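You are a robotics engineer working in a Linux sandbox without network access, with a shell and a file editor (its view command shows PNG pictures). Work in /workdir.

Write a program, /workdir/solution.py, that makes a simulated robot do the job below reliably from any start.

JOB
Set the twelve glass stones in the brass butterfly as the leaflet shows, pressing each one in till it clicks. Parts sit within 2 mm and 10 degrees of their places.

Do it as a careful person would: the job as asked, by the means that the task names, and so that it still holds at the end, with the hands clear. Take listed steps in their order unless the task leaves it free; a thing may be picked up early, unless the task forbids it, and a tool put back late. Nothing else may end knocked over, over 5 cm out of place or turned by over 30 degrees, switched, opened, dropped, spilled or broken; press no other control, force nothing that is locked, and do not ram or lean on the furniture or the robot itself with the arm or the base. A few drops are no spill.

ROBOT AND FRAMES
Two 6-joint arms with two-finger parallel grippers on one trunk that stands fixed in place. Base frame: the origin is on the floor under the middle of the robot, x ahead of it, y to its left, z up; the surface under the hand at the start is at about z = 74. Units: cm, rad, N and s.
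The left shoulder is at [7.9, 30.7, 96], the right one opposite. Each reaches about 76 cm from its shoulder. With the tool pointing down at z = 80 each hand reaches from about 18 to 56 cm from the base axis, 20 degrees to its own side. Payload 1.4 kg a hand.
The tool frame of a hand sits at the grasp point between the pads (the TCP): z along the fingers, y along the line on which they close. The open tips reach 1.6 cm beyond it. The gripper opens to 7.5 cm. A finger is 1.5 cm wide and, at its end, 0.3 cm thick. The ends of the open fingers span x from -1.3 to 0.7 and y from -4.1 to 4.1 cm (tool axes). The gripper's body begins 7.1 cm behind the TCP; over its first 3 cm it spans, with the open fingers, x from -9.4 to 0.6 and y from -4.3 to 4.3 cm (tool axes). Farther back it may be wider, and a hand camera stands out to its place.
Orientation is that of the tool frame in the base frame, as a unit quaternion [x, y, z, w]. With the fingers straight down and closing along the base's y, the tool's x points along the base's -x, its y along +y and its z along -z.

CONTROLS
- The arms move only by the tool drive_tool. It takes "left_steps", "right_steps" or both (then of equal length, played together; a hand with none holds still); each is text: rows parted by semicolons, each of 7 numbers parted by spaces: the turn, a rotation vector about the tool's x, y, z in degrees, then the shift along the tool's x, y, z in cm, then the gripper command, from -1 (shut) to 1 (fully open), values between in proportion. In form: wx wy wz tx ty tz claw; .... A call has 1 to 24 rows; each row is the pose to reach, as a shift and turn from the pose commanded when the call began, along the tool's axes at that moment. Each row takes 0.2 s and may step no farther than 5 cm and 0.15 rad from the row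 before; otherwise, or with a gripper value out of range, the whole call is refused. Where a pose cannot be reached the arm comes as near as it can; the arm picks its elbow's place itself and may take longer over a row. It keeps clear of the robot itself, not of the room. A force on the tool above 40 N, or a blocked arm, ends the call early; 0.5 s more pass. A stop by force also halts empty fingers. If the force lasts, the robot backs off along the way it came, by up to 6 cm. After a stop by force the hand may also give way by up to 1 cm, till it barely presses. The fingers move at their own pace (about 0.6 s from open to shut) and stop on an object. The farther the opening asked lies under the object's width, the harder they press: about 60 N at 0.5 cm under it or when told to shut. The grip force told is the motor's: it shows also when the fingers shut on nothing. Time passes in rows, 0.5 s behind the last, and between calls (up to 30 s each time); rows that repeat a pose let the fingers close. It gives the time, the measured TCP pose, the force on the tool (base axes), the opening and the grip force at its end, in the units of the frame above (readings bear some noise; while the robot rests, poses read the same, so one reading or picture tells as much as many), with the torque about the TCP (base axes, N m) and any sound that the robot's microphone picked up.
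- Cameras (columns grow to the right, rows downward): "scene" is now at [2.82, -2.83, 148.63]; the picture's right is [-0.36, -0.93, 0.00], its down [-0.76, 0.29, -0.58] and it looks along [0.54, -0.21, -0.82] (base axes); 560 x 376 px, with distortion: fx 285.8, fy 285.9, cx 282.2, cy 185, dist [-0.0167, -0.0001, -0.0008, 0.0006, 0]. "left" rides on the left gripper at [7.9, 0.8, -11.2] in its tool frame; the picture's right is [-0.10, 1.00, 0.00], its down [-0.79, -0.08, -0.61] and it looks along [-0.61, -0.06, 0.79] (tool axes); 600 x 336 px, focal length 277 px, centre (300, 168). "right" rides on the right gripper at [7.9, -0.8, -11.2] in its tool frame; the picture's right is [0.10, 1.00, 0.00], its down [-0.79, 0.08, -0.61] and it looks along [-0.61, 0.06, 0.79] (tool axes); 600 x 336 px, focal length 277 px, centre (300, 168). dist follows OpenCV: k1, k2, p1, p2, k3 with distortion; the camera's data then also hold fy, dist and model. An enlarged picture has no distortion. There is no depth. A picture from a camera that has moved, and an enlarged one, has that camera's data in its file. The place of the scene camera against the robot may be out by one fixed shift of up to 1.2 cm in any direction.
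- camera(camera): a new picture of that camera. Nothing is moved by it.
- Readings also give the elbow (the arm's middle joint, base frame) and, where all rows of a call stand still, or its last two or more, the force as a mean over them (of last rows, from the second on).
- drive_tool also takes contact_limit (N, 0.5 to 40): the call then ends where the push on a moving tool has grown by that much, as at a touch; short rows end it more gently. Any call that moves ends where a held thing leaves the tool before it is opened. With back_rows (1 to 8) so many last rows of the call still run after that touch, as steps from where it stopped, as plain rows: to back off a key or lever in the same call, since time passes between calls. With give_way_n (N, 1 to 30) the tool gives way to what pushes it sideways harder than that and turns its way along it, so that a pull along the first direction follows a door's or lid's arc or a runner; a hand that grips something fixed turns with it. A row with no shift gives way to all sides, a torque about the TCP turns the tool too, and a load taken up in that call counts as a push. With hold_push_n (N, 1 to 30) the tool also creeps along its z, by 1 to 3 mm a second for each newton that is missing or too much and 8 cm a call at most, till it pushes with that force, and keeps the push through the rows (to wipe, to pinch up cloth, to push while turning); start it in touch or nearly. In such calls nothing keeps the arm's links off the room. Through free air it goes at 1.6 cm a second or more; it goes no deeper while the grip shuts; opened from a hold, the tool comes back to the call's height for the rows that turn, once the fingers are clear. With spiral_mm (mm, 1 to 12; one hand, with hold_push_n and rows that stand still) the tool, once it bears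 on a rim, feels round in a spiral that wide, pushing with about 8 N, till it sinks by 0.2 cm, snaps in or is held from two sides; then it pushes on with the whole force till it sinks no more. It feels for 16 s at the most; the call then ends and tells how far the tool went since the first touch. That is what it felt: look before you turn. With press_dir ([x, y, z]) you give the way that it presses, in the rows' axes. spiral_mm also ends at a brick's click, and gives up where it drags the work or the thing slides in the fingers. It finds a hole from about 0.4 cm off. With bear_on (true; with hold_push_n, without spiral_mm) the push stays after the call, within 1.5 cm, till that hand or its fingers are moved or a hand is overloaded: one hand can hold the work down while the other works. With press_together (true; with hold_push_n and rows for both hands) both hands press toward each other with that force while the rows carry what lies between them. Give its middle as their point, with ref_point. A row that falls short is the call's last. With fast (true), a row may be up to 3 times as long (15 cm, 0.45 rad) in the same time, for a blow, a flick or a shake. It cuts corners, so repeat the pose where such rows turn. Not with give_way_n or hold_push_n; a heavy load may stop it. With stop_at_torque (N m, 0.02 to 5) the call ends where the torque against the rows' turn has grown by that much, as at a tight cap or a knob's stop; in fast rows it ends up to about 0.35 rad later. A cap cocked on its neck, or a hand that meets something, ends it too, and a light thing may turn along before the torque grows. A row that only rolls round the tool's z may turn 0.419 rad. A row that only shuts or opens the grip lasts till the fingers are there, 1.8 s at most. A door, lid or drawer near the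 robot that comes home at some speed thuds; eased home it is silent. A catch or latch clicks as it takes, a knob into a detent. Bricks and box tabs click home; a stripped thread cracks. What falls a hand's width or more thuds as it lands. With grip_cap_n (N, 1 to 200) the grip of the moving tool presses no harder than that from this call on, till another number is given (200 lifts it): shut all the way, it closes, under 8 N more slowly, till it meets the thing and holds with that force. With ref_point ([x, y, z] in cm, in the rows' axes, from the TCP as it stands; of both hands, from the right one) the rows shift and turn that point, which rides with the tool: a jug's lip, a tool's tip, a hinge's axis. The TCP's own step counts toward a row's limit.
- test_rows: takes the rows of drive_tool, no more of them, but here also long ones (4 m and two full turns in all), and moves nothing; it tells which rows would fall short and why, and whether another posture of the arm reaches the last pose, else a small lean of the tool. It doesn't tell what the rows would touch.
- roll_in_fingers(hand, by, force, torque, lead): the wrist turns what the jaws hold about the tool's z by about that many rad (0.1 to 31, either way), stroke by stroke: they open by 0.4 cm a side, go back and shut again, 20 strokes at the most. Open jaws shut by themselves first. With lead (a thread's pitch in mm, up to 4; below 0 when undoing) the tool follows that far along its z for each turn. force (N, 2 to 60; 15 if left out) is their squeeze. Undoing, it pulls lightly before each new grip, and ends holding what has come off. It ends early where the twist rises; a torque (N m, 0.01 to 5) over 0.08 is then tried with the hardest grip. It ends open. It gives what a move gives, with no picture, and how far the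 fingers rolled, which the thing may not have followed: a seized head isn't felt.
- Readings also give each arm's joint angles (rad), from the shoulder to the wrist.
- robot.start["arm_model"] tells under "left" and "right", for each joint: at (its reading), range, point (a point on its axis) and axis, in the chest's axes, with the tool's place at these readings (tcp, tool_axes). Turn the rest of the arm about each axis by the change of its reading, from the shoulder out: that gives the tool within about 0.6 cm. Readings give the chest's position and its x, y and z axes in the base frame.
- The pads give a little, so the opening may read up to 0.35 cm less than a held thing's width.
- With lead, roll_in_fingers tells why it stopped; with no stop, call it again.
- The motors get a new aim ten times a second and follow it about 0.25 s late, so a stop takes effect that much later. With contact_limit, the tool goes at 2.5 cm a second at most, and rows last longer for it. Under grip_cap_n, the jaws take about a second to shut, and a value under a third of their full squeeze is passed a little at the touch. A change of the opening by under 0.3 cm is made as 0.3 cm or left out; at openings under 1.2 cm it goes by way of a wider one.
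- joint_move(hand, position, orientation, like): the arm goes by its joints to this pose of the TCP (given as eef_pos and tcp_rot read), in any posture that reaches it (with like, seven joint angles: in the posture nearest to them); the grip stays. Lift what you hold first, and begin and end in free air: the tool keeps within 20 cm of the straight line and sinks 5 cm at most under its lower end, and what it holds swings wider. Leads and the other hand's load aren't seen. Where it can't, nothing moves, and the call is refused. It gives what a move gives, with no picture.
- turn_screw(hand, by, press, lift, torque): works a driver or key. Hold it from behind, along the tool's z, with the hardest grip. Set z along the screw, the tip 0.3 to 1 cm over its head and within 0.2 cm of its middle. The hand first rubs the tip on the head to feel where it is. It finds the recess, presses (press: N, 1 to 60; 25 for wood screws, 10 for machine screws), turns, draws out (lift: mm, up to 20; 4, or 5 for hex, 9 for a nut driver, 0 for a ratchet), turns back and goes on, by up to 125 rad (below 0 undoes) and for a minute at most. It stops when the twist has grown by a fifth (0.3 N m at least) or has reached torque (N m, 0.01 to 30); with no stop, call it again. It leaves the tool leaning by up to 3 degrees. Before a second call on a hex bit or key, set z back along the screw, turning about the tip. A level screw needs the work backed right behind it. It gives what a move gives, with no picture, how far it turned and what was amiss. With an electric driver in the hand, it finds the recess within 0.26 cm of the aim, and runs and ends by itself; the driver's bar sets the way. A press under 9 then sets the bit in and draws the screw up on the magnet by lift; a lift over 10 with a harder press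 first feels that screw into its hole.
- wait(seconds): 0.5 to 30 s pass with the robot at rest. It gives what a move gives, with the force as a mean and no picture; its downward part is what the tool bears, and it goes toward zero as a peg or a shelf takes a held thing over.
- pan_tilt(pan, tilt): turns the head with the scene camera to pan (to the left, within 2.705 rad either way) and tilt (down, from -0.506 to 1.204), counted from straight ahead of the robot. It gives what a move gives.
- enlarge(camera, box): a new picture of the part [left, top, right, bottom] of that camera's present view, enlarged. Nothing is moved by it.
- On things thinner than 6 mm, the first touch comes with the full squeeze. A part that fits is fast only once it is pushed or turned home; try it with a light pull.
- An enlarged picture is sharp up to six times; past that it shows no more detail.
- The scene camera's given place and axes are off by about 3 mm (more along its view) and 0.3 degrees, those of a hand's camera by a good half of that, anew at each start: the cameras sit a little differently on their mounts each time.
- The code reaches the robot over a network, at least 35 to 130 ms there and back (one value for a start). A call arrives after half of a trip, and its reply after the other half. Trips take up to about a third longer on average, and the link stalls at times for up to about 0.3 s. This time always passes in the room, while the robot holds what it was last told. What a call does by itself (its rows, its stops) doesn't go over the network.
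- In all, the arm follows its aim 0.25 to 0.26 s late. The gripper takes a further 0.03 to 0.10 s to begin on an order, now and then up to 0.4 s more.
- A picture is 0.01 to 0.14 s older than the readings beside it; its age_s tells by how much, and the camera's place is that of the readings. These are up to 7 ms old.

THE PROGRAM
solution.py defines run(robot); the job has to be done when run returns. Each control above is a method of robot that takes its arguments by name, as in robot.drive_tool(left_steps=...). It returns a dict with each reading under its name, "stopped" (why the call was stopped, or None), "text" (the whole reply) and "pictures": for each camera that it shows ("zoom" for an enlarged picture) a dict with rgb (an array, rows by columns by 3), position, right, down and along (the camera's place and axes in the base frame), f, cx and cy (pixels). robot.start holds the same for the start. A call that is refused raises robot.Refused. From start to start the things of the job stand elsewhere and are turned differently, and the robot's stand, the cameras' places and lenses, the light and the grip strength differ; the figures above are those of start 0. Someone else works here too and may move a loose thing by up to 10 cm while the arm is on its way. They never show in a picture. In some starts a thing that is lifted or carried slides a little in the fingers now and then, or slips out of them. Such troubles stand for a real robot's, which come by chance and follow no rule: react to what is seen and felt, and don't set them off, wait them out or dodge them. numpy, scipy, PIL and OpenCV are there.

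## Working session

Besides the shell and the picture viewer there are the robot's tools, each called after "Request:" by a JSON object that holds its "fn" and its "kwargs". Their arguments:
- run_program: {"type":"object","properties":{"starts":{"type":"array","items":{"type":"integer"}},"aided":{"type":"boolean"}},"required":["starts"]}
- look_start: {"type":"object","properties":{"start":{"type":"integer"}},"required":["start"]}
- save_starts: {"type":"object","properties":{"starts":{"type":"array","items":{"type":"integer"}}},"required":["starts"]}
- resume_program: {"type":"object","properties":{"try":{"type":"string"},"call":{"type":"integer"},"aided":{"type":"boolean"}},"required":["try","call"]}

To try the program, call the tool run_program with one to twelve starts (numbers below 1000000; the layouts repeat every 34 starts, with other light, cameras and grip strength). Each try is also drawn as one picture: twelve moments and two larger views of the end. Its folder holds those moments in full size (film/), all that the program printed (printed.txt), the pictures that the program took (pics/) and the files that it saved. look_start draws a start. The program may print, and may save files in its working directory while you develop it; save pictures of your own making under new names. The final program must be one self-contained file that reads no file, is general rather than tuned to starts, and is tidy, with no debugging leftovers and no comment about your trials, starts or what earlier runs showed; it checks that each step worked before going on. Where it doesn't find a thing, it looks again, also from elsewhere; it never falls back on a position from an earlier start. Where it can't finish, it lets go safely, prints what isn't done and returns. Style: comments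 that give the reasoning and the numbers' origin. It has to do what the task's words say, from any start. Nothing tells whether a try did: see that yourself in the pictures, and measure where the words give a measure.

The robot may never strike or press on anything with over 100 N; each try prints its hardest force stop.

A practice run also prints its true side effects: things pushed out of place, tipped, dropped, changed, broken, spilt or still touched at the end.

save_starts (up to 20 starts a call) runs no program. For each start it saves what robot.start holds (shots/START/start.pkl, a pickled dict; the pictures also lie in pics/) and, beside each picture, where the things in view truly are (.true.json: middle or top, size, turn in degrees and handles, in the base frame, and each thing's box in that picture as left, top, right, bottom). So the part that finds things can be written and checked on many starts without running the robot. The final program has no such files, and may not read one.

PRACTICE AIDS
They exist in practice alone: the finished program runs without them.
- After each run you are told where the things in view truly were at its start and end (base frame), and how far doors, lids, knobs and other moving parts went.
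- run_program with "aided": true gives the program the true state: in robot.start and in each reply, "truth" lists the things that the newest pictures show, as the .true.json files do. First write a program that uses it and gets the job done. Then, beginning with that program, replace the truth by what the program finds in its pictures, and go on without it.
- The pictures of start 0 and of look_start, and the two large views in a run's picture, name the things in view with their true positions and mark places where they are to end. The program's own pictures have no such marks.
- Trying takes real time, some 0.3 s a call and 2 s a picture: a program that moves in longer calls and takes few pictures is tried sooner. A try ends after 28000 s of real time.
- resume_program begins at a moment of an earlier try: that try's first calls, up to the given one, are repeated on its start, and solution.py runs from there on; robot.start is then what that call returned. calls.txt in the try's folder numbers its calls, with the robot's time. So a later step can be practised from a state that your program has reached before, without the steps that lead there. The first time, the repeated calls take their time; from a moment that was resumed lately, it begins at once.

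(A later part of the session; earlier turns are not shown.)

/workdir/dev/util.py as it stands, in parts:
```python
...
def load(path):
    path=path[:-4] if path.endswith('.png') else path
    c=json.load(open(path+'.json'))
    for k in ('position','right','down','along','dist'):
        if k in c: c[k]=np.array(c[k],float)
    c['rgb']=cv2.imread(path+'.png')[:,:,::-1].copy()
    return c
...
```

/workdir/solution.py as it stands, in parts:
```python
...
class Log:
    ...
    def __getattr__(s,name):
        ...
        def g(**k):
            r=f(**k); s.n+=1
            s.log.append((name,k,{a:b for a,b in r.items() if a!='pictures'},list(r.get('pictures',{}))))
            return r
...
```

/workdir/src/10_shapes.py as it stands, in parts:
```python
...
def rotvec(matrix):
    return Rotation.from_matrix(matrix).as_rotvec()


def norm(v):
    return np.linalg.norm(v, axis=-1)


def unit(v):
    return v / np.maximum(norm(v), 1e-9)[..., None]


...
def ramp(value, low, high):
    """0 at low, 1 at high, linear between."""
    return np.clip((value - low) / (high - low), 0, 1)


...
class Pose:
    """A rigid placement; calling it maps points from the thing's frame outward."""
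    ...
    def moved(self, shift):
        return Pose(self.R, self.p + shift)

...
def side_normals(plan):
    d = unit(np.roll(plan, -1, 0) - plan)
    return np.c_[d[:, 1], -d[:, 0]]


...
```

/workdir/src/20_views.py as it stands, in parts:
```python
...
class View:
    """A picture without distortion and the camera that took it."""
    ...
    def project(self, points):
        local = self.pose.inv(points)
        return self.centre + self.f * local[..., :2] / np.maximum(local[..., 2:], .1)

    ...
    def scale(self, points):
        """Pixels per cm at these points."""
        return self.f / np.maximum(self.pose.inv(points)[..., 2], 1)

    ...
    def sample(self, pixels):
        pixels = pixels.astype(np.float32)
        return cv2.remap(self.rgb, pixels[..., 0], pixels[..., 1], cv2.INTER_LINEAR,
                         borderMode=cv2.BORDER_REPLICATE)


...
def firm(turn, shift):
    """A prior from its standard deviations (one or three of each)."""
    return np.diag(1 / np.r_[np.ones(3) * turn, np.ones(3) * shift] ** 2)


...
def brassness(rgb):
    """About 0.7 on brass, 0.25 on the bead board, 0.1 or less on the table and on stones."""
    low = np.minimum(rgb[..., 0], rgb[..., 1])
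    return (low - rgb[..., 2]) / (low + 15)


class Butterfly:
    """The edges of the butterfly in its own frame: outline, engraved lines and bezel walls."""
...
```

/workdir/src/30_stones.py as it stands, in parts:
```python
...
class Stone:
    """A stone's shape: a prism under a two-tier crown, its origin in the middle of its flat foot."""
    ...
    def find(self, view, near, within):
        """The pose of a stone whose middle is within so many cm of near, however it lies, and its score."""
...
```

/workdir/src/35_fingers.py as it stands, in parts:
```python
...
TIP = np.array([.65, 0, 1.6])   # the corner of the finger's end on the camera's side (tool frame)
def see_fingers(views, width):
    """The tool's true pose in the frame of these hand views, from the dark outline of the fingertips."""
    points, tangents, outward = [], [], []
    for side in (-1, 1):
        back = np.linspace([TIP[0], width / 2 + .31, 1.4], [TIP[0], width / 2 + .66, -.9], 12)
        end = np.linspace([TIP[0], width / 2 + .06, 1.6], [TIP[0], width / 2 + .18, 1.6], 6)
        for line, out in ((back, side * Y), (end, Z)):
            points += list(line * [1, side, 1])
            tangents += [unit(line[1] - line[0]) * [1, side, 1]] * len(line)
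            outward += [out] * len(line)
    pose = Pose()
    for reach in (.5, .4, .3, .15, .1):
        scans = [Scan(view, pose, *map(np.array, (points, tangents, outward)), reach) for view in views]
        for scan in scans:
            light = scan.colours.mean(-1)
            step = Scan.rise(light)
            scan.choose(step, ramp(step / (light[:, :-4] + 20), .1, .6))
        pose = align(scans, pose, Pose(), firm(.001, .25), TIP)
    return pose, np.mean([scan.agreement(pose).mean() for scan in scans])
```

```bash
cd /workdir; python3 - <<'E'
import pickle
for s in (0,1,2,5,9,17): 
    d=pickle.load(open(f'shots/{s}/start.pkl','rb')); print({k:[(a,b) for a,b in p.items() if a in('f','cx','cy','dist')]+[p['rgb'].shape] for k,p in d['pictures'].items() if k!='left'})
s=open('src/35_fingers.py').read()
s=s.replace("width / 2 + .31, 1.4], [TIP[0], width / 2 + .66, -.9]","width / 2 + .31, 1.2], [TIP[0], width / 2 + .66, -1.1]").replace("width / 2 + .06, 1.6], [TIP[0], width / 2 + .18, 1.6]","width / 2 + .06, 1.39], [TIP[0], width / 2 + .18, 1.39]")
open('src/35_fingers.py','w').write(s)
E
cat > src/40_arm.py <<'E'


# ---------------------------------------------------------------- an arm

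def hand_turn(heading, lean):
    """Fingers down, leaning out along heading (the camera's side goes down), closing across it."""
    return rot(Z * heading) @ rot(-Y * lean) @ np.diag([-1., 1, -1])


def between(a, b, share):
    return Pose(a.R @ rot(share * rotvec(a.R.T @ b.R)), a.p + share * (b.p - a.p))


def eased(count):
    """Shares of a move, row by row, that slow down towards its end."""
    return np.sin(np.arange(1, count + 1) / count * np.pi / 2)


class Stopped(Exception):
    """The robot ended a move early."""


class Arm:
    UPPER, FORE, ELBOW, WRIST, HAND = 26.41, 25.22, .24, 7.39, np.array([4.4, 0, 16.64])
    LOW = np.array([-2.55, -1.5, .3, -1.5, -1.5, -2.02])
    HIGH = np.array([2.55, 2.02, 3.0, 1.5, 1.5, 2.02])
    SPRING = np.array([8000, 8000, 8000, 1000, 1000, 1000])   # N cm per rad
    SLACK = np.array([.0042, .014, .008, .007, .0065, .009])

    def __init__(self, robot, side):
        self.robot, self.side, self.sign = robot, side, 1 if side == 'right' else -1
        self.base = np.array([6, -30 * self.sign, 96])
        self.offsets, self.shift, self.mount = np.zeros(6), np.zeros(3), Pose()
        self.calibrated = False
        self.read(robot.start)
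        self.aim, self.opening, self.synced = self.q.copy(), 7.5, True
        self.lens = View(robot.start['pictures'][side])
        self.camera = self.nominal(self.q).inv @ self.lens.pose

    # -- kinematics

    def nominal(self, q):
        out = np.array([np.cos(q[0]), np.sin(q[0]), 0])
        across = np.array([-out[1], out[0], 0])
        upper, fore, wrist = (np.sin(t) * out + np.cos(t) * Z for t in (q[1], q[1] + q[2] - self.ELBOW, q[1:4].sum()))
        z = np.cos(q[4]) * wrist + np.sin(q[4]) * across
        x = np.cross(across, wrist)
        x = np.cos(q[5]) * x + np.sin(q[5]) * np.cross(z, x)
        R = np.stack([x, np.cross(z, x), z], 1)
        return Pose(R, self.base + 2 * out + self.UPPER * upper + self.FORE * fore + self.WRIST * wrist + R @ self.HAND)

    def tool(self, q):
        return self.nominal(q + self.offsets).moved(self.shift)

    @property
    def pose(self):
        return self.tool(self.q)

    def solve(self, pose):
        """The joints for this tool pose, and by how much (rad) they stay inside their limits."""
        x, _, z = pose.R.T
        centre = pose.p - self.shift - pose.R @ self.HAND - self.base
        azimuth = np.arctan2(centre[1], centre[0])
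        out = np.array([np.cos(azimuth), np.sin(azimuth), 0])
        across = np.array([-out[1], out[0], 0])
        wrist = unit(z - (z @ across) * across)
        reach = centre - self.WRIST * wrist - 2 * out
        cosine = (reach @ reach - self.UPPER ** 2 - self.FORE ** 2) / (2 * self.UPPER * self.FORE)
        bend = np.arccos(np.clip(cosine, -1, 1))
        shoulder = np.arctan2(reach @ out, reach[2]) - np.arctan2(self.FORE * np.sin(bend), self.UPPER + self.FORE * np.cos(bend))
        pitch = np.arctan2(wrist @ out, wrist[2]) % (2 * np.pi) - shoulder - bend - self.ELBOW
        level = np.cross(across, wrist)
        q = np.array([azimuth, shoulder, bend + self.ELBOW, pitch, np.arcsin(np.clip(z @ across, -1, 1)),
                      np.arctan2(x @ np.cross(z, level), x @ level)]) - self.offsets
        margin = min(np.min(q - self.LOW), np.min(self.HIGH - q)) - max(0, cosine - 1)
        return np.clip(q, self.LOW, self.HIGH), margin

    def jacobian(self, q, point):
        """Turn and shift (rows) of a point of the tool for a unit turn of each joint (columns)."""
        pose = self.tool(q)
        near = [self.tool(q + 1e-4 * e) for e in np.eye(6)]
        return np.array([np.r_[rotvec(p.R @ pose.R.T), p(point) - pose(point)] for p in near]).T / 1e-4

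    # -- moving

    def read(self, reply):
        j = reply[self.side + '_joint angles']
        q = np.array([self.sign * j[0], j[1], j[3], j[4], self.sign * (np.pi / 2 - j[5]), self.sign * j[6]])
        # The tool's position is read more finely than the joints, so it trims them.
        miss = np.array(reply[self.side + '_eef_pos']) - self.nominal(q).p
        self.q = q + np.linalg.lstsq(self.jacobian(q, np.zeros(3))[3:], miss, rcond=.1)[0]
        self.width, self.reply = reply[self.side + '_grip_width'], reply

    def drive(self, aims, opening=None):
        """Play joint aims, one a row; steps too long for a row are divided."""
        self.opening = self.opening if opening is None else float(np.clip(opening, 0, 7.5))
        rows, last = [], self.aim
        for aim in aims:
            a, b = self.nominal(last), self.nominal(aim)
            count = int(max(norm(b.p - a.p) / 4, norm(rotvec(a.R.T @ b.R)) / .12, np.abs(aim - last).max() / .15)) + 1
            rows += [last + (aim - last) * (i + 1) / count for i in range(count)]
            last = aim
        for first in range(0, len(rows), 24):
            start = self.nominal(self.aim).inv
            steps = [start @ self.nominal(aim) for aim in rows[first:first + 24]]
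            text = ';'.join(' '.join(f'{v:.4f}' for v in (*rotvec(s.R) / DEG, *s.p, self.opening / 3.75 - 1)) for s in steps)
            self.read(self.robot.drive_tool(**{self.side + '_steps': text}))
            self.aim = rows[first:first + 24][-1]
            if self.reply['stopped']:
                self.aim, self.synced = self.q.copy(), False
                raise Stopped(self.reply['stopped'])

    def follow(self, path, opening=None):
        """Go along joint postures; each joint is aimed ahead by what its friction holds back."""
        path = np.array([self.q, *path])
        ahead = self.SLACK * np.tanh((path[1:] - path[np.maximum(np.arange(len(path) - 1) - 3, 0)]) / .002)
        self.drive(path[1:] + ahead, opening)

    def line(self, goal, step=1.5, opening=None):
        """Go straight to goal at about step cm a row."""
        start = self.pose
        count = int(1.57 * max(norm(goal.p - start.p) / step, norm(rotvec(start.R.T @ goal.R)) / .07)) + 2
        self.follow([self.solve(between(start, goal, share))[0] for share in eased(count)], opening)

    def travel(self, goal, height, opening=None):
        """Go to goal by way of the given height, which the TCP keeps while the arm swings."""
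        if self.pose.p[2] < height - 1:
            self.line(self.pose.moved(Z * (height - self.pose.p[2])), 2.5)
        above = goal.moved(Z * max(0, height - goal.p[2]))
        start, end, low = self.q, self.solve(above)[0], min(height, self.pose.p[2])
        path = []
        for share in eased(int(np.abs(end - start).max() / .07) + 2):
            q = start + share * (end - start)
            for _ in range(3):
                q[1] -= max(0, low - self.tool(q).p[2]) / 50
            path.append(q)
        self.follow(path, opening)
        if goal.p[2] < height:
            self.line(goal, 2)

    def settle(self, goal, point=TIP, within=(.15, .05, .07), tries=6):
        """Bring the tool's point to its place in goal: within so many cm (radial, across, up)."""
        last = np.zeros(6)
        for attempt in range(tries + 1):
            pose = self.pose
            error = np.r_[rotvec(goal.R @ pose.R.T), goal(point) - pose(point)]
            axes = rot(Z * self.q[0]).T
            bad = np.abs(axes @ error[3:]) > within
            if attempt == tries or not (bad.any() or abs(error[2]) > .008 or norm(error[:2]) > .03):
                return not bad.any()
            # Elbow and wrist pitch jump by millimetres when they break free, so they rest while the
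            # radial error is small; the other four joints creep finely.
            free = np.ones(6) if bad[0] or norm(error[:2]) > .03 else np.array([1, 1, 0, 0, 1, 1])
            weigh = np.diag([3, 3, 10, 1 if free.all() else 0, 1, 1]) @ np.kron(np.eye(2), axes)
            J = weigh @ self.jacobian(self.q, point) * free
            change = np.linalg.solve(J.T @ J + np.diag([.5, .5, 5, 5, 5, .5]), J.T @ weigh @ error)
            way = np.sign(change) * (np.abs(change) > .0004)
            lead = np.where(way * last > 0, way * np.clip(way * (self.aim - self.q), .7 * self.SLACK, 2.5 * self.SLACK),
                            way * .85 * self.SLACK)
            aim, last = self.q + change + lead, way
            self.drive([self.aim + (aim - self.aim) * share for share in eased(4)])

    def pushing(self, goal, force, point):
        """The aim at which the joint springs hold the tool at goal while its point exerts force (N)."""
        q = self.solve(goal)[0]
        torque = self.jacobian(q, point)[3:].T @ force
        return q + torque / self.SPRING + self.SLACK * np.tanh(torque / self.SPRING / self.SLACK)

    def grip(self, opening):
        self.drive([self.aim] * 2, opening)

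    # -- looking

    def look(self, point=None, half=None):
        """A hand picture, whole or so many cm to each side of point, placed in the world."""
        box = zoom_box(self.lens, self.pose @ self.mount @ self.camera, point, half)
        view = View(self.robot.enlarge(camera=self.side, box=box)['pictures']['zoom'])
        view.pose = self.pose @ self.mount @ self.nominal(self.q).inv @ view.pose
        return view


def zoom_box(lens, pose, point, half):
    """The part of a camera's picture, in its own proportions, that shows half cm round point."""
    if point is None:
        return [0, 0, *map(int, lens.size)]
    lens.pose = pose
    reach = lens.size / 2 * np.clip(half * lens.scale(point) / (lens.size[1] / 2), 1 / 6, 1)
    middle = np.clip(lens.project(point), reach, lens.size - reach)
    return [int(round(v)) for v in (*(middle - reach), *(middle + reach))]
E
cat > src/50_bench.py <<'E'


# ---------------------------------------------------------------- the bench

class Bench:
    def __init__(self, robot):
        self.robot, self.shape = robot, Butterfly()
        self.stones = {kind: Stone(kind) for kind in PLANS}
        self.arms = [Arm(robot, 'right'), Arm(robot, 'left')]
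        self.fly, self.table, self.lens = None, 74., None

    def park(self, arm):
        arm.travel(Pose(hand_turn(-1.1 * arm.sign, 0), [18, -55 * arm.sign, 98]), self.table + 18)

    def look(self, point=None, half=None):
        box = zoom_box(self.lens, self.lens.pose, point, half)
        return View(self.robot.enlarge(camera='scene', box=box)['pictures']['zoom'])

    def find_butterfly(self):
        self.robot.pan_tilt(pan=-.22, tilt=1.0)
        self.lens = View(self.robot.camera(camera='scene')['pictures']['scene'])
        view = self.look()
        grid = np.stack(np.meshgrid(np.arange(15, 90, .5), np.arange(-60, 50, .5), [self.table]), -1)[:, :, 0]
        brass = ramp(brassness(view.sample(view.project(grid))), .35, .55)
        guesses = []
        for yaw in np.arange(0, 360, 5) * DEG:
            shape = np.zeros((71, 71), np.float32)
            cv2.fillPoly(shape, [np.int32(self.shape.outline @ rot(Z * yaw)[:2, :2].T * 2 + 35.5)], 1)
            template = (2 * shape - cv2.dilate(shape, np.ones((7, 7)))) / shape.sum()
            _, best, _, (column, row) = cv2.minMaxLoc(cv2.matchTemplate(brass, template, cv2.TM_CCORR))
            guesses.append((best, Pose(rot(Z * yaw), grid[row + 35, column + 35] + Z * PLATE)))
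        best, pose = max(guesses, key=lambda guess: guess[0])
        pose, support, _ = self.shape.fit([self.look(pose.p, 13)], pose, (1.2, .8, .5, .3, .2, .15, .15), firm([.003, .003, .1], 1.5))
        self.fly = Pose(rot(Z * rotvec(pose.R)[2]), pose.p)
        self.table = pose.p[2] - PLATE
        return best, support

    def see_butterfly(self, views, rough=False):
        if not rough:
            return self.shape.fit(views, self.fly, (.7, .45, .28, .2, .12, .08), firm(.03, .5))[:2]
        fits = [self.shape.fit(views, self.fly.moved([x, y, 0]), (2, 1.5, 1, .7, .5, .28, .2, .12, .1), firm(.07, 1.5))[:2]
                for x, y in ((0, 0), (2, 0), (-2, 0), (0, 2), (0, -2))]
        return max(fits, key=lambda fit: fit[1])

    def calibrate(self, arm):
        sights, views = [], []
        toward = self.fly.p - arm.base
        bearing, out = np.arctan2(toward[1], toward[0]), unit(toward * [1, 1, 0])
        for turn, lean, back, height in ((0, 20, 8, 16), (-45, 25, 4, 10), (0, 35, 16, 11), (45, 25, 4, 10), (0, 5, 7, 9)):
            goal = Pose(hand_turn(bearing + turn * DEG, lean * DEG))
            goal.p = self.fly.p - out * back + Z * height - goal.R[:, 2] * [5, 5, 0]
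            while arm.solve(goal)[1] < .2 and (goal.p - arm.base) @ out > 25:
                goal.p -= out
            arm.travel(goal, self.table + 9, 7.5)
            view = arm.look()
            seen, support = self.see_butterfly([view], rough=True)
            view.pose = arm.mount.inv @ arm.pose.inv @ view.pose
            views.append(view)
            if support > 120:
                sights.append((arm.q, self.fly @ seen.inv @ arm.pose @ arm.mount))
            fingers, agreement = see_fingers(views, arm.width)
            arm.mount = fingers.inv

            def misses(x):
                pairs = [(arm.nominal(q + x[:6]).moved(x[6:]) @ arm.mount, true) for q, true in sights]
                return np.concatenate([np.r_[rotvec(a.R @ b.R.T) / .003, (a.p - b.p) / .15] for a, b in pairs]
                                      + [x[:6] / [.012, .012, .012, .04, .04, .04], x[6:] / .7])

            best = least_squares(misses, np.r_[arm.offsets, arm.shift], loss='soft_l1')
            arm.offsets, arm.shift = best.x[:6], best.x[6:]
            print(arm.side, int(support), round(agreement, 2), (best.x[:6] / DEG).round(1), best.x[6:].round(2), arm.mount.p.round(2), round(np.abs(best.fun[:-9]).max(), 1))
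        arm.calibrated = True
E
cat > dev/x0.py <<'E'

import pickle
np.set_printoptions(precision=2,suppress=True,linewidth=160)
class Log:
    def __init__(s,robot): s.r=robot; s.start=robot.start; s.Refused=robot.Refused; s.log=[]; s.n=0; s.truth=robot.start.get('truth')
    def __getattr__(s,name):
        f=getattr(s.r,name)
        def g(**k):
            r=f(**k); s.n+=1
            if r.get('pictures'): s.truth=r.get('truth')
            s.log.append((name,k,{a:b for a,b in r.items() if a!='pictures'},list(r.get('pictures',{}))))
            e=extra(r)
            if e and name=='drive_tool': print('   >>',s.n,e)
            return r
        return g
    def save(s): pickle.dump(s.log,open('log.pkl','wb'))
def extra(r): return [l for l in r['text'].split('\n') if l and not l.startswith(('left_','right_','chest','head','time_s','right joints','left joints'))]
def near(T,name,p):
    c=[t for t in T if name in t['name']]
    return min(c,key=lambda t:np.linalg.norm(np.array(t['centre'])[:2]-np.array(p)[:2])) if c else None
def kind_of(t): return [k for k in PLANS if k in t['name']][0]
E
cat > dev/x1.py <<'E'
def sym_near(st,R,to):
    return min((R@rot(Z*st.period*k) for k in range(round(2*np.pi/st.period))),key=lambda Q:norm(rotvec(Q@to.T)))
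def grip_pose(h,lean,height=.4):
    R=hand_turn(h,lean); d=.6-.55*lean/(45*DEG)
    return Pose(R,-d*rot(Z*h)@X+Z*height-R@TIP)
def headings(st):
    n=side_normals(st.plan); a=np.arctan2(n[:,1],n[:,0])-np.pi/2; w=2*dot(n,st.plan)
    if st.kind=='purple': return [(np.pi/2,1.6),(-np.pi/2,1.6)]
    if st.kind=='black': return [(x,y) for x,y in zip(a,w) if y<2]
    return list(zip(a,w))
def see_held(B,arm,st,held,view):
    T,sc,_=st.fit(view,arm.pose@held,(.3,.2,.12,.08,.06,.06),firm(.05,.3))
    return arm.pose.inv@T,sc
def rel(seat,T): 
    d=seat.inv@T; return '%s rot %s'%(d.p.round(2),(rotvec(d.R)/DEG).round(1))
def measure(B,arm,st,held,seat_local,tag):
    v=arm.look((arm.pose@held)(MIDDLE),4.); F,sup=B.see_butterfly([v]); held2,sc=see_held(B,arm,st,held,v)
    print('  %-6s'%tag,rel(F@seat_local,arm.pose@held2),'| held',rel(held,held2),'%.2f'%sc,int(sup),'fly',(F.p-B.fly.p).round(2),'F',arm.reply[arm.side+'_force'],'#',B.robot.n)
    return F,held2
def pick(B,arm,t,seat_local,lean):
    st=B.stones[kind_of(t)]; P=np.array(t['centre'])+B.tshift
    b=np.arctan2(P[1]-arm.base[1],P[0]-arm.base[0])
    R=hand_turn(b,lean); goal=Pose(R,P-R@TIP+Z*3.5-R[:,2]+R[:,0])
    if arm.solve(goal)[1]<.1: return None
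    arm.travel(goal,B.table+9,5.)
    T,sc,_=st.find(arm.look(P,3.2),P,1.5); print(st.kind,'found',T.p,(rotvec(T.R)/DEG).round(0),round(sc,2),'pred',P-MIDDLE)
    if T.R[2,2]<.98: return None
    T=Pose(rot(Z*np.arctan2(T.R[1,0],T.R[0,0])),T.p)
    h,w=max(headings(st),key=lambda hw:np.cos(hw[0]+rotvec(T.R)[2]-b)); G=grip_pose(h,lean)
    if arm.solve(T@G)[1]<.1: return None
    arm.line((T@G).moved(Z*1.6),opening=w+1.2); arm.settle((T@G).moved(Z*1.6),within=(.3,.15,.3),tries=2)
    T2,sc,_=st.fit(arm.look(T(MIDDLE),2.5),T,(.4,.3,.2,.12,.08,.06),firm([.01,.01,.1],.5)); print('  again',T2.p-T.p,round(sc,2)); T=T2
    arm.line(T@G,.4); n=B.robot.n; ok=arm.settle(T@G); print('  settled',ok,B.robot.n-n,arm.pose(TIP)-(T@G)(TIP))
    held=arm.pose.inv@T; arm.grip(0); print('  width',arm.width,w)
    arm.line(arm.pose.moved(Z*2.5))
    held2,sc=see_held(B,arm,st,held,arm.look((arm.pose@held)(MIDDLE),2.5)); print('  held',rel(held,held2),round(sc,2),'middle',held2(MIDDLE))
    return held2
def run(robot):
    robot=Log(robot); B=Bench(robot)
    try: go(B,robot)
    finally: robot.save()
def go(B,robot):
    for a in B.arms: B.park(a)
    print(B.find_butterfly(),B.fly.p,rotvec(B.fly.R)/DEG); B.look(); T=robot.truth
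    B.tshift=B.fly.p-Z*(PLATE-.35)-near(T,'butterfly',[0,0])['centre']; print(B.tshift)
    arm=B.arms[0]; B.calibrate(arm); rng=np.random.default_rng(0); used=set(); count=0
    for t in [t for t in T if 'stone' in t['name'] and t['tilt']<3 and norm(np.array(t['centre'])-B.fly.p)>13 and t['centre'][1]<8]:
        st=B.stones[kind_of(t)]; lean=20*DEG
        if st.kind in used or count>=4: continue
        seat=min((s for k,s in BEZELS if k==st.kind),key=lambda s:norm(B.fly(s)-arm.base))
        if any(norm((np.array(o['centre'])+B.tshift-B.fly(seat))[:2])<3.5 for o in T if 'stone' in o['name']): continue
        held=pick(B,arm,t,seat,lean)
        if held is None: continue
        used.add(st.kind); count+=1
        S=max((Pose(rot(Z*st.period*k),seat) for k in range(round(2*np.pi/st.period))),key=lambda S:(lambda q,m:min(m,.3)-.1*abs(q[5]))(*arm.solve(B.fly@S@held.inv)))
        print('  margin',arm.solve(B.fly@S@held.inv))
        arm.travel((B.fly@S).moved(Z*1.5)@held.inv,B.table+8)
        F,held=measure(B,arm,st,held,S,'hover')
        for trial,off in enumerate([[.12,0,0],[0,-.12,0],[0,0,0],[0,0,0]]):
            goal=F@S.moved(off); up=goal.moved(Z*(RIM+.2))@held.inv
            arm.line(up,.4); n=robot.n; ok=arm.settle(up,held.p,(.06,.03,.1),8); print('  settle',ok,robot.n-n,rel(F@S,arm.pose@held))
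            a0=arm.aim; a1=arm.pushing(goal@held.inv,-3*Z,held.p); arm.drive([a0+(a1-a0)*s for s in np.linspace(0,1,11)[1:]])
            print('  read  ',rel(F@S,arm.pose@held))
            F,held=measure(B,arm,st,held,S,'down'); z=((F@S).inv@arm.pose@held).p[2]
            if trial>=2 and z<.2: break
            arm.line((F@S).moved(Z*.9)@held.inv,.4)
        else: continue_=True
        if z<.2:
            for force in (8,14,20,26):
                a0=arm.aim; a1=arm.pushing(F@S@held.inv,-force*Z,held.p); arm.drive([a0+(a1-a0)*s for s in np.linspace(0,1,4)[1:]])
                e=extra(arm.reply); F,held=measure(B,arm,st,held,S,'p%d'%force)
                if e: break
            a0=arm.aim; arm.drive([a0+(arm.q-a0)*s for s in np.linspace(0,1,5)[1:]])
        else: arm.line((F@S).moved(Z*RIM)@held.inv,.3)
        arm.grip(arm.width+1); T0=arm.pose@held; arm.line(arm.pose.moved(Z*2.5),.6); measure(B,arm,st,arm.pose.inv@T0,S,'left')
E
cat > mk.sh <<'E'
cd /workdir; cat src/*.py dev/x0.py dev/$1.py > solution.py; python3 -c "import ast;ast.parse(open('solution.py').read())"
E
sh mk.sh x1
```

```text
{'scene': [('f', 285.8), ('cx', 282.2), ('cy', 185.0), ('dist', array([-0.0167, -0.0001, -0.0008,  0.0006,  0.    ])), (376, 560, 3)], 'right': [('f', 276.9), ('cx', 300.0), ('cy', 168.0), (336, 600, 3)]}
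{'scene': [('f', 289.4), ('cx', 282.2), ('cy', 185.0), ('dist', array([-0.0167, -0.0001, -0.0008,  0.0006,  0.    ])), (376, 560, 3)], 'right': [('f', 276.9), ('cx', 300.0), ('cy', 168.0), (336, 600, 3)]}
{'scene': [('f', 282.6), ('cx', 282.2), ('cy', 185.0), ('dist', array([-0.0167, -0.0001, -0.0008,  0.0006,  0.    ])), (376, 560, 3)], 'right': [('f', 276.9), ('cx', 300.0), ('cy', 168.0), (336, 600, 3)]}
{'scene': [('f', 225.2), ('cx', 282.2), ('cy', 185.0), ('dist', array([-0.0167, -0.0001, -0.0008,  0.0006,  0.    ])), (376, 560, 3)], 'right': [('f', 276.9), ('cx', 300.0), ('cy', 168.0), (336, 600, 3)]}
{'scene': [('f', 228.7), ('cx', 282.2), ('cy', 185.0), ('dist', array([-0.0167, -0.0001, -0.0008,  0.0006,  0.    ])), (376, 560, 3)], 'right': [('f', 276.9), ('cx', 300.0), ('cy', 168.0), (336, 600, 3)]}
{'scene': [('f', 243.1), ('cx', 282.2), ('cy', 185.0), ('dist', array([-0.0167, -0.0001, -0.0008,  0.0006,  0.    ])), (376, 560, 3)], 'right': [('f', 276.9), ('cx', 300.0), ('cy', 168.0), (336, 600, 3)]}
```

Request:
{"fn": "run_program", "kwargs": {"starts": [18,9], "aided": true}}

```text
start 18: the program crashed; ended at 230 s after 158 calls; force stops 0; side effects: none; picture: runs/009_start18/film.png
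truly, at the start (base frame, cm): brass butterfly middle [44.1, -0.2, 74.3], turned 93.0 degrees; oval purple stone middle [32.6, 6.6, 74.7], turned 82.0 degrees; long black stone middle [38.9, -7.6, 75.3], turned 26.0 degrees; large round blue stone middle [28.9, 14.0, 74.7], turned 126.0 degrees; large round blue stone middle [40.6, -26.8, 74.7], turned -24.0 degrees; square pink stone middle [41.2, 3.4, 75.4], turned -12.0 degrees; square pink stone middle [23.0, 15.5, 74.7], turned -19.0 degrees; medium round red stone middle [26.5, -20.8, 75.5], turned 38.0 degrees; medium round red stone middle [25.0, 6.3, 75.5], turned 57.0 degrees; six-sided green stone middle [43.8, 1.2, 75.2], turned 48.0 degrees; six-sided green stone middle [40.6, -17.2, 74.7], turned 47.0 degrees; small round white stone middle [20.0, 7.2, 75.5], turned 104.0 degrees; small round white stone middle [25.5, -36.6, 74.7], turned 142.0 degrees; daisy figure middle [34.7, 22.5, 77.1], turned -90.0 degrees; cream candle middle [40.7, 22.5, 77.9], turned -90.0 degrees; brass candle holder middle [28.7, 22.5, 75.6], turned -90.0 degrees
truly, at the end (base frame, cm): brass butterfly middle [44.1, -0.1, 74.3], turned 92.0 degrees; oval purple stone middle [32.6, 6.6, 74.7], turned 82.0 degrees; long black stone middle [38.9, -7.4, 75.3], turned 27.0 degrees; large round blue stone middle [28.9, 14.0, 74.7], turned 126.0 degrees; large round blue stone middle [40.6, -26.8, 74.7], turned -24.0 degrees; square pink stone middle [41.4, 2.7, 75.3], turned -7.0 degrees; square pink stone middle [23.0, 15.5, 74.7], turned -19.0 degrees; medium round red stone middle [21.7, -22.1, 75.5], turned 44.0 degrees; medium round red stone middle [25.0, 6.3, 75.5], turned 57.0 degrees; six-sided green stone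 middle [43.9, 1.4, 75.2], turned 47.0 degrees; six-sided green stone middle [40.1, -16.5, 74.7], turned 39.0 degrees; small round white stone middle [20.0, 7.2, 75.5], turned 104.0 degrees; beige bead board middle [24.7, -8.0, 74.4], turned -90.0 degrees; brass candle holder middle [28.7, 22.5, 75.6], turned -90.0 degrees; daisy figure middle [34.7, 22.5, 77.1], turned -90.0 degrees; brass candle holder middle [28.7, 27.8, 75.6], turned -90.0 degrees
truly, parts that move: pink mailer left outer wall turns from 90 (shut) to 0 (open) degrees: -0 at the start, -0 to -0 on the way, -0 at the end; pink mailer left inner wall turns from 90 (shut) to 0 (open) degrees: -0 at the start, -0 to -0 on the way, -0 at the end; pink mailer front wall turns from 90 (shut) to 0 (open) degrees: 0 at the start, 0 to 0 on the way, 0 at the end; pink mailer left front ear turns from 90 (shut) to 0 (open) degrees: -0 at the start, -0 to -0 on the way, -0 at the end; pink mailer left wall top turns from 90 (shut) to 0 (open) degrees: -0 at the start, -0 to -0 on the way, -0 at the end
5] -0.18 207 fly [ 0.01 -0.12  0.02] F [4.5, 2.0, 0.4] # 120
  settle False 8 [-1.05 -0.08  0.62] rot [ 0.3  5.5 -0.1]
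  read   [-2.9  -0.26 -1.31] rot [ 0.3  6.8 -0.5]
  down   [-3.   -0.28 -1.27] rot [ 0.6  7.4 -1. ] | held [-0.09 -0.04  0.04] rot [ 0.3  0.7 -0.5] -0.14 200 fly [ 0.03 -0.14  0.02] F [4.3, 2.5, -1.3] # 132
  settle False 8 [-1.41 -0.05  0.69] rot [ 0.3  6.4 -0.6]
  read   [-2.89 -0.23 -1.25] rot [ 0.3  6.7 -0.9]
  down   [-2.95 -0.22 -1.27] rot [ 0.9  7.4 -0.3] | held [-0.06 -0.01 -0.04] rot [0.5 0.7 0.6] -0.13 199 fly [ 0.03 -0.14  0.01] F [4.5, 2.9, -0.6] # 144
  p8     [-2.94 -0.3  -1.23] rot [-0.2  4.8 -0.8] | held [-0.02 -0.    0.04] rot [-1.  -1.1 -0. ] -0.11 207 fly [-0.1  -0.11 -0.09] F [5.8, 2.4, 3.5] # 146
  p14    [-3.04 -0.32 -1.18] rot [-0.4  4.9 -1. ] | held [-0.03 -0.06  0.01] rot [-0.2 -0.4 -0.2] -0.10 212 fly [-0.25 -0.29 -0.24] F [-2.1, -1.5, 9.2] # 148
  p20    [-3.03 -0.31 -1.22] rot [-0.2  5.3 -1.1] | held [ 0.01 -0.   -0.01] rot [ 0.2 -0.2  0. ] -0.11 209 fly [-0.34 -0.3  -0.38] F [-0.6, -0.3, 14.5] # 150
  p26    [-3.06 -0.32 -1.22] rot [-0.8  5.3 -2.2] | held [-0.02 -0.02 -0.  ] rot [-0.9 -0.  -1.1] -0.08 208 fly [-0.56 -0.47 -0.6 ] F [2.3, 1.7, 19.6] # 152
  left   [-4.93 -0.46 -1.3 ] rot [-0.2  9.3 -2.9] | held [-0.12 -0.01 -0.03] rot [ 0.5  0.2 -0.2] -0.26 179 fly [-0.05 -0.11  0.04] F [0.0, 0.4, -2.2] # 156
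   >> 158 ['stops so far: 1', "stopped in row 12 (right hand): the arm was blocked (arm near the robot's body); the commanded pose is now the measured one"]
Traceback (most recent call last):
  File "solution.py", line 785, in run
    try: go(B,robot)
         ~~^^^^^^^^^
  File "solution.py", line 797, in go
    held=pick(B,arm,t,seat,lean)
  File "solution.py", line 770, in pick
    arm.travel(goal,B.table+9,5.)
    ~~~~~~~~~~^^^^^^^^^^^^^^^^^^^
  File "solution.py", line 600, in travel
    self.follow(path, opening)
    ~~~~~~~~~~~^^^^^^^^^^^^^^^
  File "solution.py", line 580, in follow
    self.drive(path[1:] + ahead, opening)
    ~~~~~~~~~~^^^^^^^^^^^^^^^^^^^^^^^^^^^
  File "solution.py", line 574, in drive
    raise Stopped(self.reply['stopped'])
<run_path>.Stopped: stopped in row 12 (right hand): the arm was blocked (arm near the robot's body); the commanded pose is now the measured one

start 9: the program ran to its end; ended at 330 s after 244 calls; force stops 0; side effects: none; picture: runs/009_start9/film.png
truly, at the start (base frame, cm): brass butterfly middle [45.1, -26.8, 74.3], turned 95.0 degrees; oval purple stone middle [48.7, -9.0, 74.7], turned -1.0 degrees; long black stone middle [47.1, -16.9, 74.9], turned 20.0 degrees; large round blue stone middle [46.3, -0.7, 74.7], turned 66.0 degrees; large round blue stone middle [41.3, -23.2, 75.4], turned -45.0 degrees; square pink stone middle [35.1, -5.2, 74.7], turned -27.0 degrees; square pink stone middle [32.0, -28.7, 74.7], turned -41.0 degrees; medium round red stone middle [33.5, -22.6, 74.7], turned -49.0 degrees; medium round red stone middle [29.9, -39.0, 74.7], turned 97.0 degrees; six-sided green stone middle [34.9, 10.6, 74.7], turned 107.0 degrees; six-sided green stone middle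 [43.4, -9.2, 74.7], turned 19.0 degrees; small round white stone middle [26.1, 0.8, 75.5], turned -57.0 degrees; small round white stone middle [40.5, -3.6, 74.7], turned -92.0 degrees; ladybird figure middle [34.7, 33.4, 77.4], turned -90.0 degrees; brass candle holder middle [28.7, 33.4, 75.6], turned -90.0 degrees; cream candle middle [40.7, 33.4, 77.9], turned -90.0 degrees
truly, at the end (base frame, cm): brass butterfly middle [44.8, -26.7, 74.3], turned 96.0 degrees; oval purple stone middle [42.6, -27.0, 75.2], turned -84.0 degrees; long black stone middle [46.9, -16.7, 74.9], turned 18.0 degrees; large round blue stone middle [46.3, -0.7, 74.7], turned 66.0 degrees; large round blue stone middle [41.1, -23.2, 75.4], turned -44.0 degrees; square pink stone middle [37.7, -18.1, 75.1], turned -84.0 degrees; square pink stone middle [32.0, -28.7, 74.7], turned -41.0 degrees; medium round red stone middle [33.5, -22.6, 74.7], turned -49.0 degrees; medium round red stone middle [41.5, -17.7, 75.0], turned 141.0 degrees; six-sided green stone middle [34.9, 10.6, 74.7], turned 107.0 degrees; six-sided green stone middle [47.8, -22.1, 75.3], turned 36.0 degrees; small round white stone middle [40.5, -3.6, 74.7], turned -92.0 degrees; butterfly leaflet middle [72.1, -13.5, 87.3], turned -88.0 degrees; bracelet box middle [34.7, -44.5, 74.9], turned -4.0 degrees; beige bead board middle [22.7, -9.7, 74.4], turned -90.0 degrees; daisy centre plate middle [37.7, 51.0, 75.0], turned -90.0 degrees
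truly, parts that move: pink mailer left wall top turns from 90 (shut) to 0 (open) degrees: -0 at the start, -0 to -0 on the way, -0 at the end; pink mailer left inner wall turns from 90 (shut) to 0 (open) degrees: -0 at the start, -0 to -0 on the way, -0 at the end; pink mailer left outer wall turns from 90 (shut) to 0 (open) degrees: -0 at the start, -0 to -0 on the way, -0 at the end; pink mailer left front ear turns from 90 (shut) to 0 (open) degrees: -0 at the start, -0 to -0 on the way, -0 at the end
  0.2  0. ]
  read   [-0.16  0.09  0.28] rot [0.2 0.6 0. ]
  down   [-0.22  0.1   0.3 ] rot [ 0.2  1.3 -0.4] | held [-0.02  0.03  0.  ] rot [-0.   0.7 -0.5] 0.83 186 fly [-0.25  0.12 -0.08] F [-0.2, -0.3, 8.8] # 173
  settle True 1 [ 0.02 -0.02  0.4 ] rot [-0.1  0.1  0.1]
  read   [-0.04  0.02  0.04] rot [-0.2  0.1  0.1]
  down   [ 0.06 -0.03  0.05] rot [-0.1  0.5 -0.9] | held [-0.03 -0.01  0.01] rot [ 0.1  0.4 -0.6] 0.78 184 fly [-0.3   0.06 -0.09] F [2.5, 0.3, 5.1] # 178
   >> 179 ['heard: snap']
  p8     [ 0.09 -0.04 -0.07] rot [0.7 0.5 0.2] | held [0.01 0.   0.02] rot [1.  0.5 0.6] 0.71 184 fly [-0.34  0.06 -0.08] F [1.8, 0.6, 9.6] # 180
  left   [ 0.08 -0.04 -0.05] rot [-0.1 -0.1 -0.1] | held [0.06 0.06 0.08] rot [-0.6 -0.8 -0.3] 0.99 189 fly [-0.22  0.12 -0.03] F [-0.1, -1.0, -1.8] # 184
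green found [43.93 -9.49 73.16] [ 2. -2. 20.] 0.69 pred [43.76 -9.96 73.25]
  again [-0.17 -0.2   0.21] 0.69
  settled True 2 [ 0.06 -0.02 -0.03]
  width 2.05 2.165063509461097
  held [0.01 0.01 0.04] rot [0.1 0.1 0. ] 0.54 middle [0.23 0.05 1.36]
  margin (array([ 0.16,  0.78,  1.65,  0.48,  0.16, -0.44]), np.float64(1.0198653678153244))
  hover  [ 0.27 -0.18  1.19] rot [-0.1  0.5 -1.4] | held [ 0.18 -0.01 -0.14] rot [-0.1 -0.1 -0.1] 0.40 138 fly [-0.22 -0.02  0.01] F [0.3, -0.2, 1.7] # 200
  settle True 0 [0.08 0.09 0.57] rot [-0.3  0.   0.2]
  read   [-0.11  0.13  0.3 ] rot [-0.2  0.4  0.2]
  down   [-0.02  0.06  0.28] rot [ 0.1 -0.6 -0.4] | held [ 0.06 -0.02 -0.05] rot [ 0.2 -0.8 -0.6] 0.42 153 fly [-0.28  0.01  0.  ] F [0.4, 0.2, 7.6] # 203
  settle False 8 [-0.04 -0.24  0.36] rot [-0.   0.4  0.1]
  read   [-0.08 -0.03  0.27] rot [-0.1  0.4  0.2]
  down   [-0.06 -0.11  0.23] rot [-0.8  0.5  0.7] | held [ 0.04  0.   -0.06] rot [-0.6  0.1  0.7] 0.40 151 fly [-0.3   0.07 -0.01] F [-2.7, -1.1, 5.3] # 215
  settle False 8 [-0.09  0.13  0.43] rot [0.  0.3 0.1]
  read   [-0.26  0.13  0.24] rot [0.1 0.7 0. ]
  down   [-0.2   0.2   0.23] rot [-0.   0.7  0. ] | held [ 0.04 -0.02  0.02] rot [-0.2  0.  -0.2] 0.49 154 fly [-0.28 -0.    0.02] F [-1.6, 0.2, 6.9] # 227
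  settle False 8 [0.06 0.09 0.52] rot [0.1 0.1 0.1]
  read   [-0.38  0.12  0.22] rot [ 0.3  0.8 -0. ]
  down   [-0.4   0.13  0.26] rot [ 0.4  0.9 -0.6] | held [-0.   -0.01  0.01] rot [ 0.1  0.1 -0.6] 0.48 156 fly [-0.26  0.   -0.01] F [-2.6, -0.7, 6.8] # 239
  left   [-0.24 -0.05  0.39] rot [-0.6 -0.8  0.3] | held [-0.06 -0.06  0.15] rot [-0.7 -1.2  0.3] 0.27 170 fly [-0.2   0.06  0.03] F [-0.7, 0.2, -2.1] # 244
```

```bash
cd /workdir; cut -c1-175 runs/009_start9/printed.txt | head -72; echo; head -22 runs/009_start18/printed.txt | cut -c1-175
```

```text
(0.8036316633224487, np.float64(1078.3140851102626)) [ 45.46 -27.56  73.62] [ 0.    0.   94.58]
[ 0.36 -0.76 -0.75]
right 820 0.95 [-0.4 -0.2  0.1 -4.6 -0.6  1.2] [-1.79 -0.62 -0.54] [-0.03 -0.06 -0.06] 0.2
right 831 0.85 [ 0.1 -0.3  0.  -4.5 -0.9  1.5] [-1.78 -0.81 -0.58] [-0.05 -0.03 -0.06] 0.4
right 679 0.83 [ 0.  -0.6  0.1 -4.3 -0.8  1.4] [-1.68 -0.77 -0.79] [-0.02 -0.04 -0.1 ] 0.5
right 764 0.8 [ 0.3 -0.6  0.1 -4.3 -0.9  1.6] [-1.64 -0.86 -0.75] [-0.01 -0.04 -0.09] 0.8
right 844 0.76 [ 0.2 -0.7  0.1 -4.2 -0.9  1.6] [-1.63 -0.86 -0.78] [-0.02 -0.04 -0.1 ] 0.7
purple found [49.37 -9.49 73.22] [ 2. -3.  1.] 0.81 pred [49.06 -9.76 73.25]
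  again [-0.16 -0.09  0.24] 0.78
  settled True 1 [-0.06 -0.02 -0.01]
  width 1.45 1.6
  held [-0.09  0.08 -0.11] rot [ 0.9  0.2 -0.2] 0.77 middle [0.16 0.03 1.56]
  margin (array([ 0.08,  0.59,  1.98,  0.32,  0.02, -0.03]), np.float64(1.0204067779308736))
  hover  [-0.11 -0.38  1.22] rot [-0.7 -0.4  0.5] | held [ 0.03 -0.06 -0.08] rot [-0.4 -0.4  0.1] 0.63 423 fly [ 0.06 -0.16 -0.03] F [0.1, 1.1, 0.4] # 32
  settle False 8 [-0.05  0.01  0.47] rot [ 0.1  0.  -0.1]
  read   [-0.09 -0.25  0.28] rot [-0.3 -0.  -0. ]
  down   [-0.04 -0.18  0.3 ] rot [-0.2 -0.1 -0.3] | held [ 0.    0.   -0.02] rot [ 0.  -0.1 -0.2] 0.66 406 fly [-0.01 -0.11 -0.07] F [-1.1, 0.0, 7.2] # 43
  settle True 6 [0.02 0.14 0.43] rot [-0.2 -0.1 -0. ]
  read   [ 0.03 -0.1   0.31] rot [-0.4 -0.1 -0. ]
  down   [ 0.02 -0.2   0.35] rot [-1.6  0.  -0.1] | held [-0.02 -0.08  0.06] rot [-1.2  0.2 -0.1] 0.65 400 fly [ 0.01 -0.11 -0.06] F [1.1, -0.5, 7.2] # 53
  settle False 8 [0.07 0.04 0.52] rot [-0.1  0.   0.1]
  read   [ 0.05 -0.21  0.35] rot [-0.4 -0.1  0.1]
  down   [ 0.08 -0.17  0.34] rot [-0.3  0.1 -0. ] | held [0.01 0.03 0.  ] rot [ 0.1  0.2 -0. ] 0.60 417 fly [-0.   -0.09 -0.05] F [-2.2, -0.1, 8.3] # 65
  settle False 8 [-0.13 -0.    0.45] rot [-0.1  0.   0.1]
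  read   [ 0.11 -0.17  0.34] rot [-0.3  0.  -0.2]
  down   [-0.03 -0.12  0.29] rot [-0.4  0.5  0.4] | held [-0.05  0.08 -0.05] rot [-0.1  0.5  0.5] 0.60 417 fly [ 0.04 -0.18 -0.05] F [2.1, 0.7, 7.3] # 77
  left   [ 0.15 -0.41  0.31] rot [ 0.1 -1.3  3.3] | held [-0.06 -0.13  0.19] rot [ 0.7 -1.   3.3] 0.19 355 fly [ 0.09 -0.07 -0.01] F [-0.3, 0.6, -2.5] # 82
pink found [35.49 -5.49 73.22] [ 1. -2. 63.] 0.57 pred [35.46 -5.96 73.25]
  again [-0.1  -0.24  0.23] 0.67
  settled True 4 [-0.06 -0.01 -0.05]
  width 1.68 1.8
  held [ 0.09  0.03 -0.07] rot [0.3 1.2 0.3] 0.51 middle [ 0.09 -0.02  1.51]
  margin (array([ 0.36,  0.5 ,  2.15,  0.22, -0.09,  0.24]), np.float64(0.8489404376935887))
  hover  [-0.34 -0.03  1.07] rot [-0.6  0.9 -0.1] | held [-0.    0.02 -0.08] rot [-0.1  0.1 -0.5] 0.38 246 fly [ 0.   -0.04 -0.1 ] F [-0.2, 1.1, 0.9] # 100
  settle True 1 [-0.01  0.11  0.48] rot [-0.   0.2 -0.1]
  read   [-0.1   0.07  0.06] rot [-0.4  0.1  0. ]
  down   [-0.07  0.01  0.15] rot [ 0.5  0.5 -0.1] | held [-0.08  0.    0.03] rot [0.6 0.4 0.2] 0.29 224 fly [-0.06  0.06 -0.12] F [-0.8, 0.6, 5.8] # 104
  settle True 5 [ 0.09 -0.03  0.53] rot [0.1 0.  0. ]
  read   [-0.2  -0.03  0.15] rot [0.  0.6 0.1]
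  down   [ 0.07 -0.02  0.08] rot [-0.3 -0.1  0.1] | held [ 0.1  -0.01 -0.07] rot [-0.3 -0.7  0.1] 0.36 229 fly [-0.21  0.04 -0.12] F [-2.6, -1.2, 7.1] # 113
  settle True 2 [0.03 0.02 0.52] rot [-0.1  0.   0.2]
  read   [-0.25 -0.05  0.34] rot [-0.2  0.4  0.3]
  down   [-0.23 -0.1   0.37] rot [-0.3  0.3 -0.1] | held [0.02 0.01 0.05] rot [-0.1 -0.1 -0.3] 0.44 230 fly [-0.21  0.1  -0.08] F [-1.6, -1.0, 9.5] # 119
  settle True 1 [0.05 0.   0.4 ] rot [ 0.2 -0.2 -0.2]
  read   [-0.02  0.02  0.1 ] rot [-0.  -0.  -0.1]
  down   [0.02 0.01 0.16] rot [ 0.  -2.1  0.1] | held [-0.03 -0.    0.07] rot [ 0.1 -2.   0.4] 0.42 225 fly [-0.24  0.14 -0.1 ] F [0.6, -0.5, 7.9] # 124
  p8     [-0.01  0.02  0.18] rot [-0.5 -0.4 -0.1] | held [-0.02 -0.02  0.03] rot [-0.1  0.1 -0.3] 0.45 219 fly [-0.3  -0.   -0.12] F [-1.3, -0.8, 11.6] # 126
   >> 127 ['heard: snap']
  p14    [-0.05 -0.02  0.05] rot [-1.4  1.9 -0.2] | held [-0.06 -0.   -0.01] rot [-0.8  1.9 -0. ] 0.44 214 fly [-0.37 -0.03 -0.12] F [0.8, -0.3, 18.5] # 128
  left   [-0.13 -0.02  0.14] rot [-0.1  1.8  0.3] | held [-0.01  0.01  0.1 ] rot [ 1.5 -0.2  0.5] 0.26 188 fly [-0.14  0.02 -0.08] F [0.2, 1.4, -2.2] # 132
red found [ 30.29 -40.17  73.1 ] [-1. -2.  7.] 1.19 pred [ 30.26 -39.76  73.25]
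  again [-0.15 -0.05  0.09] 0.96
  settled True 1 [0.08 0.02 0.06]
  width 1.65 1.765413504725815
  held [ 0.08  0.   -0.11] rot [-0.7 -0.9  0.2] 0.86 middle [ 0.28 -0.    1.6 ]
  margin (array([0.31, 0.62, 1.93, 0.34, 0.  , 0.01]), np.float64(1.0723916583154318))
  hover  [-0.18 -0.09  1.31] rot [ 0.9  2.1 -0.4] | held [-0.06  0.12  0.06] rot [0.8 1.1 0.5] 0.78 193 fly [-0.19  0.16 -0.09] F [0.5, 0.5, 1.1] # 147
  settle True 3 [0.07 0.1  0.48] rot [0.  0.1 0. ]
  read   [-0.29  0.24  0.28] rot [0.3 0.7 0.1]
  down   [-0.27  0.29  0.33] rot [0.9 0.3 0.6] | held [-0.04 -0.02  0.02] rot [ 0.4 -0.2  0.4] 0.85 185 fly [-0.19  0.06 -0.08] F [-3.3, -0.7, 8.7] # 153
  settle False 8 [ 0.16 -0.08  0.42] rot [0.1 0.  0.3]
  read   [-0.01  0.07  0.05] rot [ 0.1  0.  -0. ]
  down   [ 0.12 -0.05  0.01] rot [ 0.5 -0.8  0.3] | held [ 0.05 -0.03 -0.03] rot [ 0.4 -0.8  0.8] 0.80 183 fly [-0.25  0.08 -0.05] F [0.3, 0.0, 5.3] # 165
  settle True 4 [-0.03 -0.01  0.55] rot [-0.   0.2  0. ]
  read   [-0.16  0.09  0.28] rot [0.2 0.6 0. ]
  down   [-0.22  0.1   0.3 ] rot [ 0.2  1.3 -0.4] | held [-0.02  0.03  0.  ] rot [-0.   0.7 -0.5] 0.83 186 fly [-0.25  0.12 -0.08] F [-0.2, -0.3, 8.8] # 173
  settle True 1 [ 0.02 -0.02  0.4 ] rot [-0.1  0.1  0.1]
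  read   [-0.04  0.02  0.04] rot [-0.2  0.1  0.1]
  down   [ 0.06 -0.03  0.05] rot [-0.1  0.5 -0.9] | held [-0.03 -0.01  0.01] rot [ 0.1  0.4 -0.6] 0.78 184 fly [-0.3   0.06 -0.09] F [2.5, 0.3, 5.1] # 178
   >> 179 ['heard: snap']
  p8     [ 0.09 -0.04 -0.07] rot [0.7 0.5 0.2] | held [0.01 0.   0.02] rot [1.  0.5 0.6] 0.71 184 fly [-0.34  0.06 -0.08] F [1.8, 0.6, 9.6] # 180
  left   [ 0.08 -0.04 -0.05] rot [-0.1 -0.1 -0.1] | held [0.06 0.06 0.08] rot [-0.6 -0.8 -0.3] 0.99 189 fly [-0.22  0.12 -0.03] F [-0.1, -1.0, -1.8] # 184

(0.8197380304336548, np.float64(1043.020208657566)) [44.28 -0.11 73.69] [ 0.    0.   92.99]
[ 0.18  0.09 -0.68]
right 952 0.94 [ 0.   0.3  0.2  0.2 -1.3 -0.9] [ 0.09  0.04 -0.48] [-0.05 -0.06  0.23] 0.1
right 932 0.76 [ 0.1  0.3  0.2  0.2 -1.3 -0.9] [ 0.16  0.06 -0.55] [-0.04 -0.07  0.17] 0.4
right 843 0.75 [ 0.  -0.   0.2  0.5 -1.3 -1.1] [ 0.18  0.13 -0.73] [-0.04 -0.07  0.19] 1.7
right 731 0.75 [ 0.4 -0.   0.2  0.5 -1.4 -0.8] [ 0.29  0.04 -0.67] [-0.04 -0.06  0.22] 1.7
right 865 0.75 [ 0.3 -0.   0.3  0.5 -1.4 -0.8] [ 0.28  0.07 -0.67] [-0.05 -0.06  0.24] 1.9
red found [ 26.59 -20.94  73.98] [ 0. -1. 16.] 1.2 pred [ 26.68 -20.71  74.12]
   >> 24 ["right hand out of reach, approached as far as the arm can: row 3 (row 3: the arm would meet the robot's body; short by 0.5 cm and 0.017 rad)"]
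  again [-0.05 -0.07 -0.07] -0.77
   >> 28 ["right hand out of reach, approached as far as the arm can: row 6 (row 6: the arm would meet the robot's body; short by 0.6 cm and 0.017 rad)"]
  settled False 6 [-2.36 -0.87  1.33]
  width 0.0 1.7654135047258148
  held [-0.02 -0.14 -0.01] rot [0.6 0.3 0.2] -0.53 middle [-1.92 -0.46  3.12]
  margin (array([ 0.52,  0.66,  1.76,  0.52,  0.05, -0.1 ]), np.float64(0.9763773484395648))
  hover  [-1.03 -0.48  2.73] rot [-0.   2.4 -1.2] | held [-0.01  0.   -0.01] rot [ 0.  -0.6  0.3] -0.26 269 fly [-0.19  0.03 -0.11] F [-0.2, -0.6, 1.8] # 40
  settle False 8 [-1.74  0.01  0.73] rot [-0.3  7.4 -0.9]
  read   [-2.94 -0.19 -0.39] rot [-0.3  6.8 -1. ]
  down   [-3.02 -0.13 -0.55] rot [-0.8  6.5 -0.6] | held [-0.03 -0.07 -0.07] rot [-0.4 -0.3  0.3] -0.46 108 fly [-0.08 -0.09  0.  ] F [5.5, 2.9, -2.5] # 51
  settle False 8 [-1.45 -0.17  1.03] rot [-0.2  7.  -0.8]
  read   [-2.84 -0.38 -0.53] rot [-0.3  6.8 -1.2]
  down   [-2.86 -0.49 -0.45] rot [-1.3  7.1 -1.3] | held [-0.03 -0.11  0.08] rot [-1.   0.4 -0.1] -0.47 109 fly [-0.09 -0.09 -0.01] F [3.6, 1.1, -0.8] # 63
```

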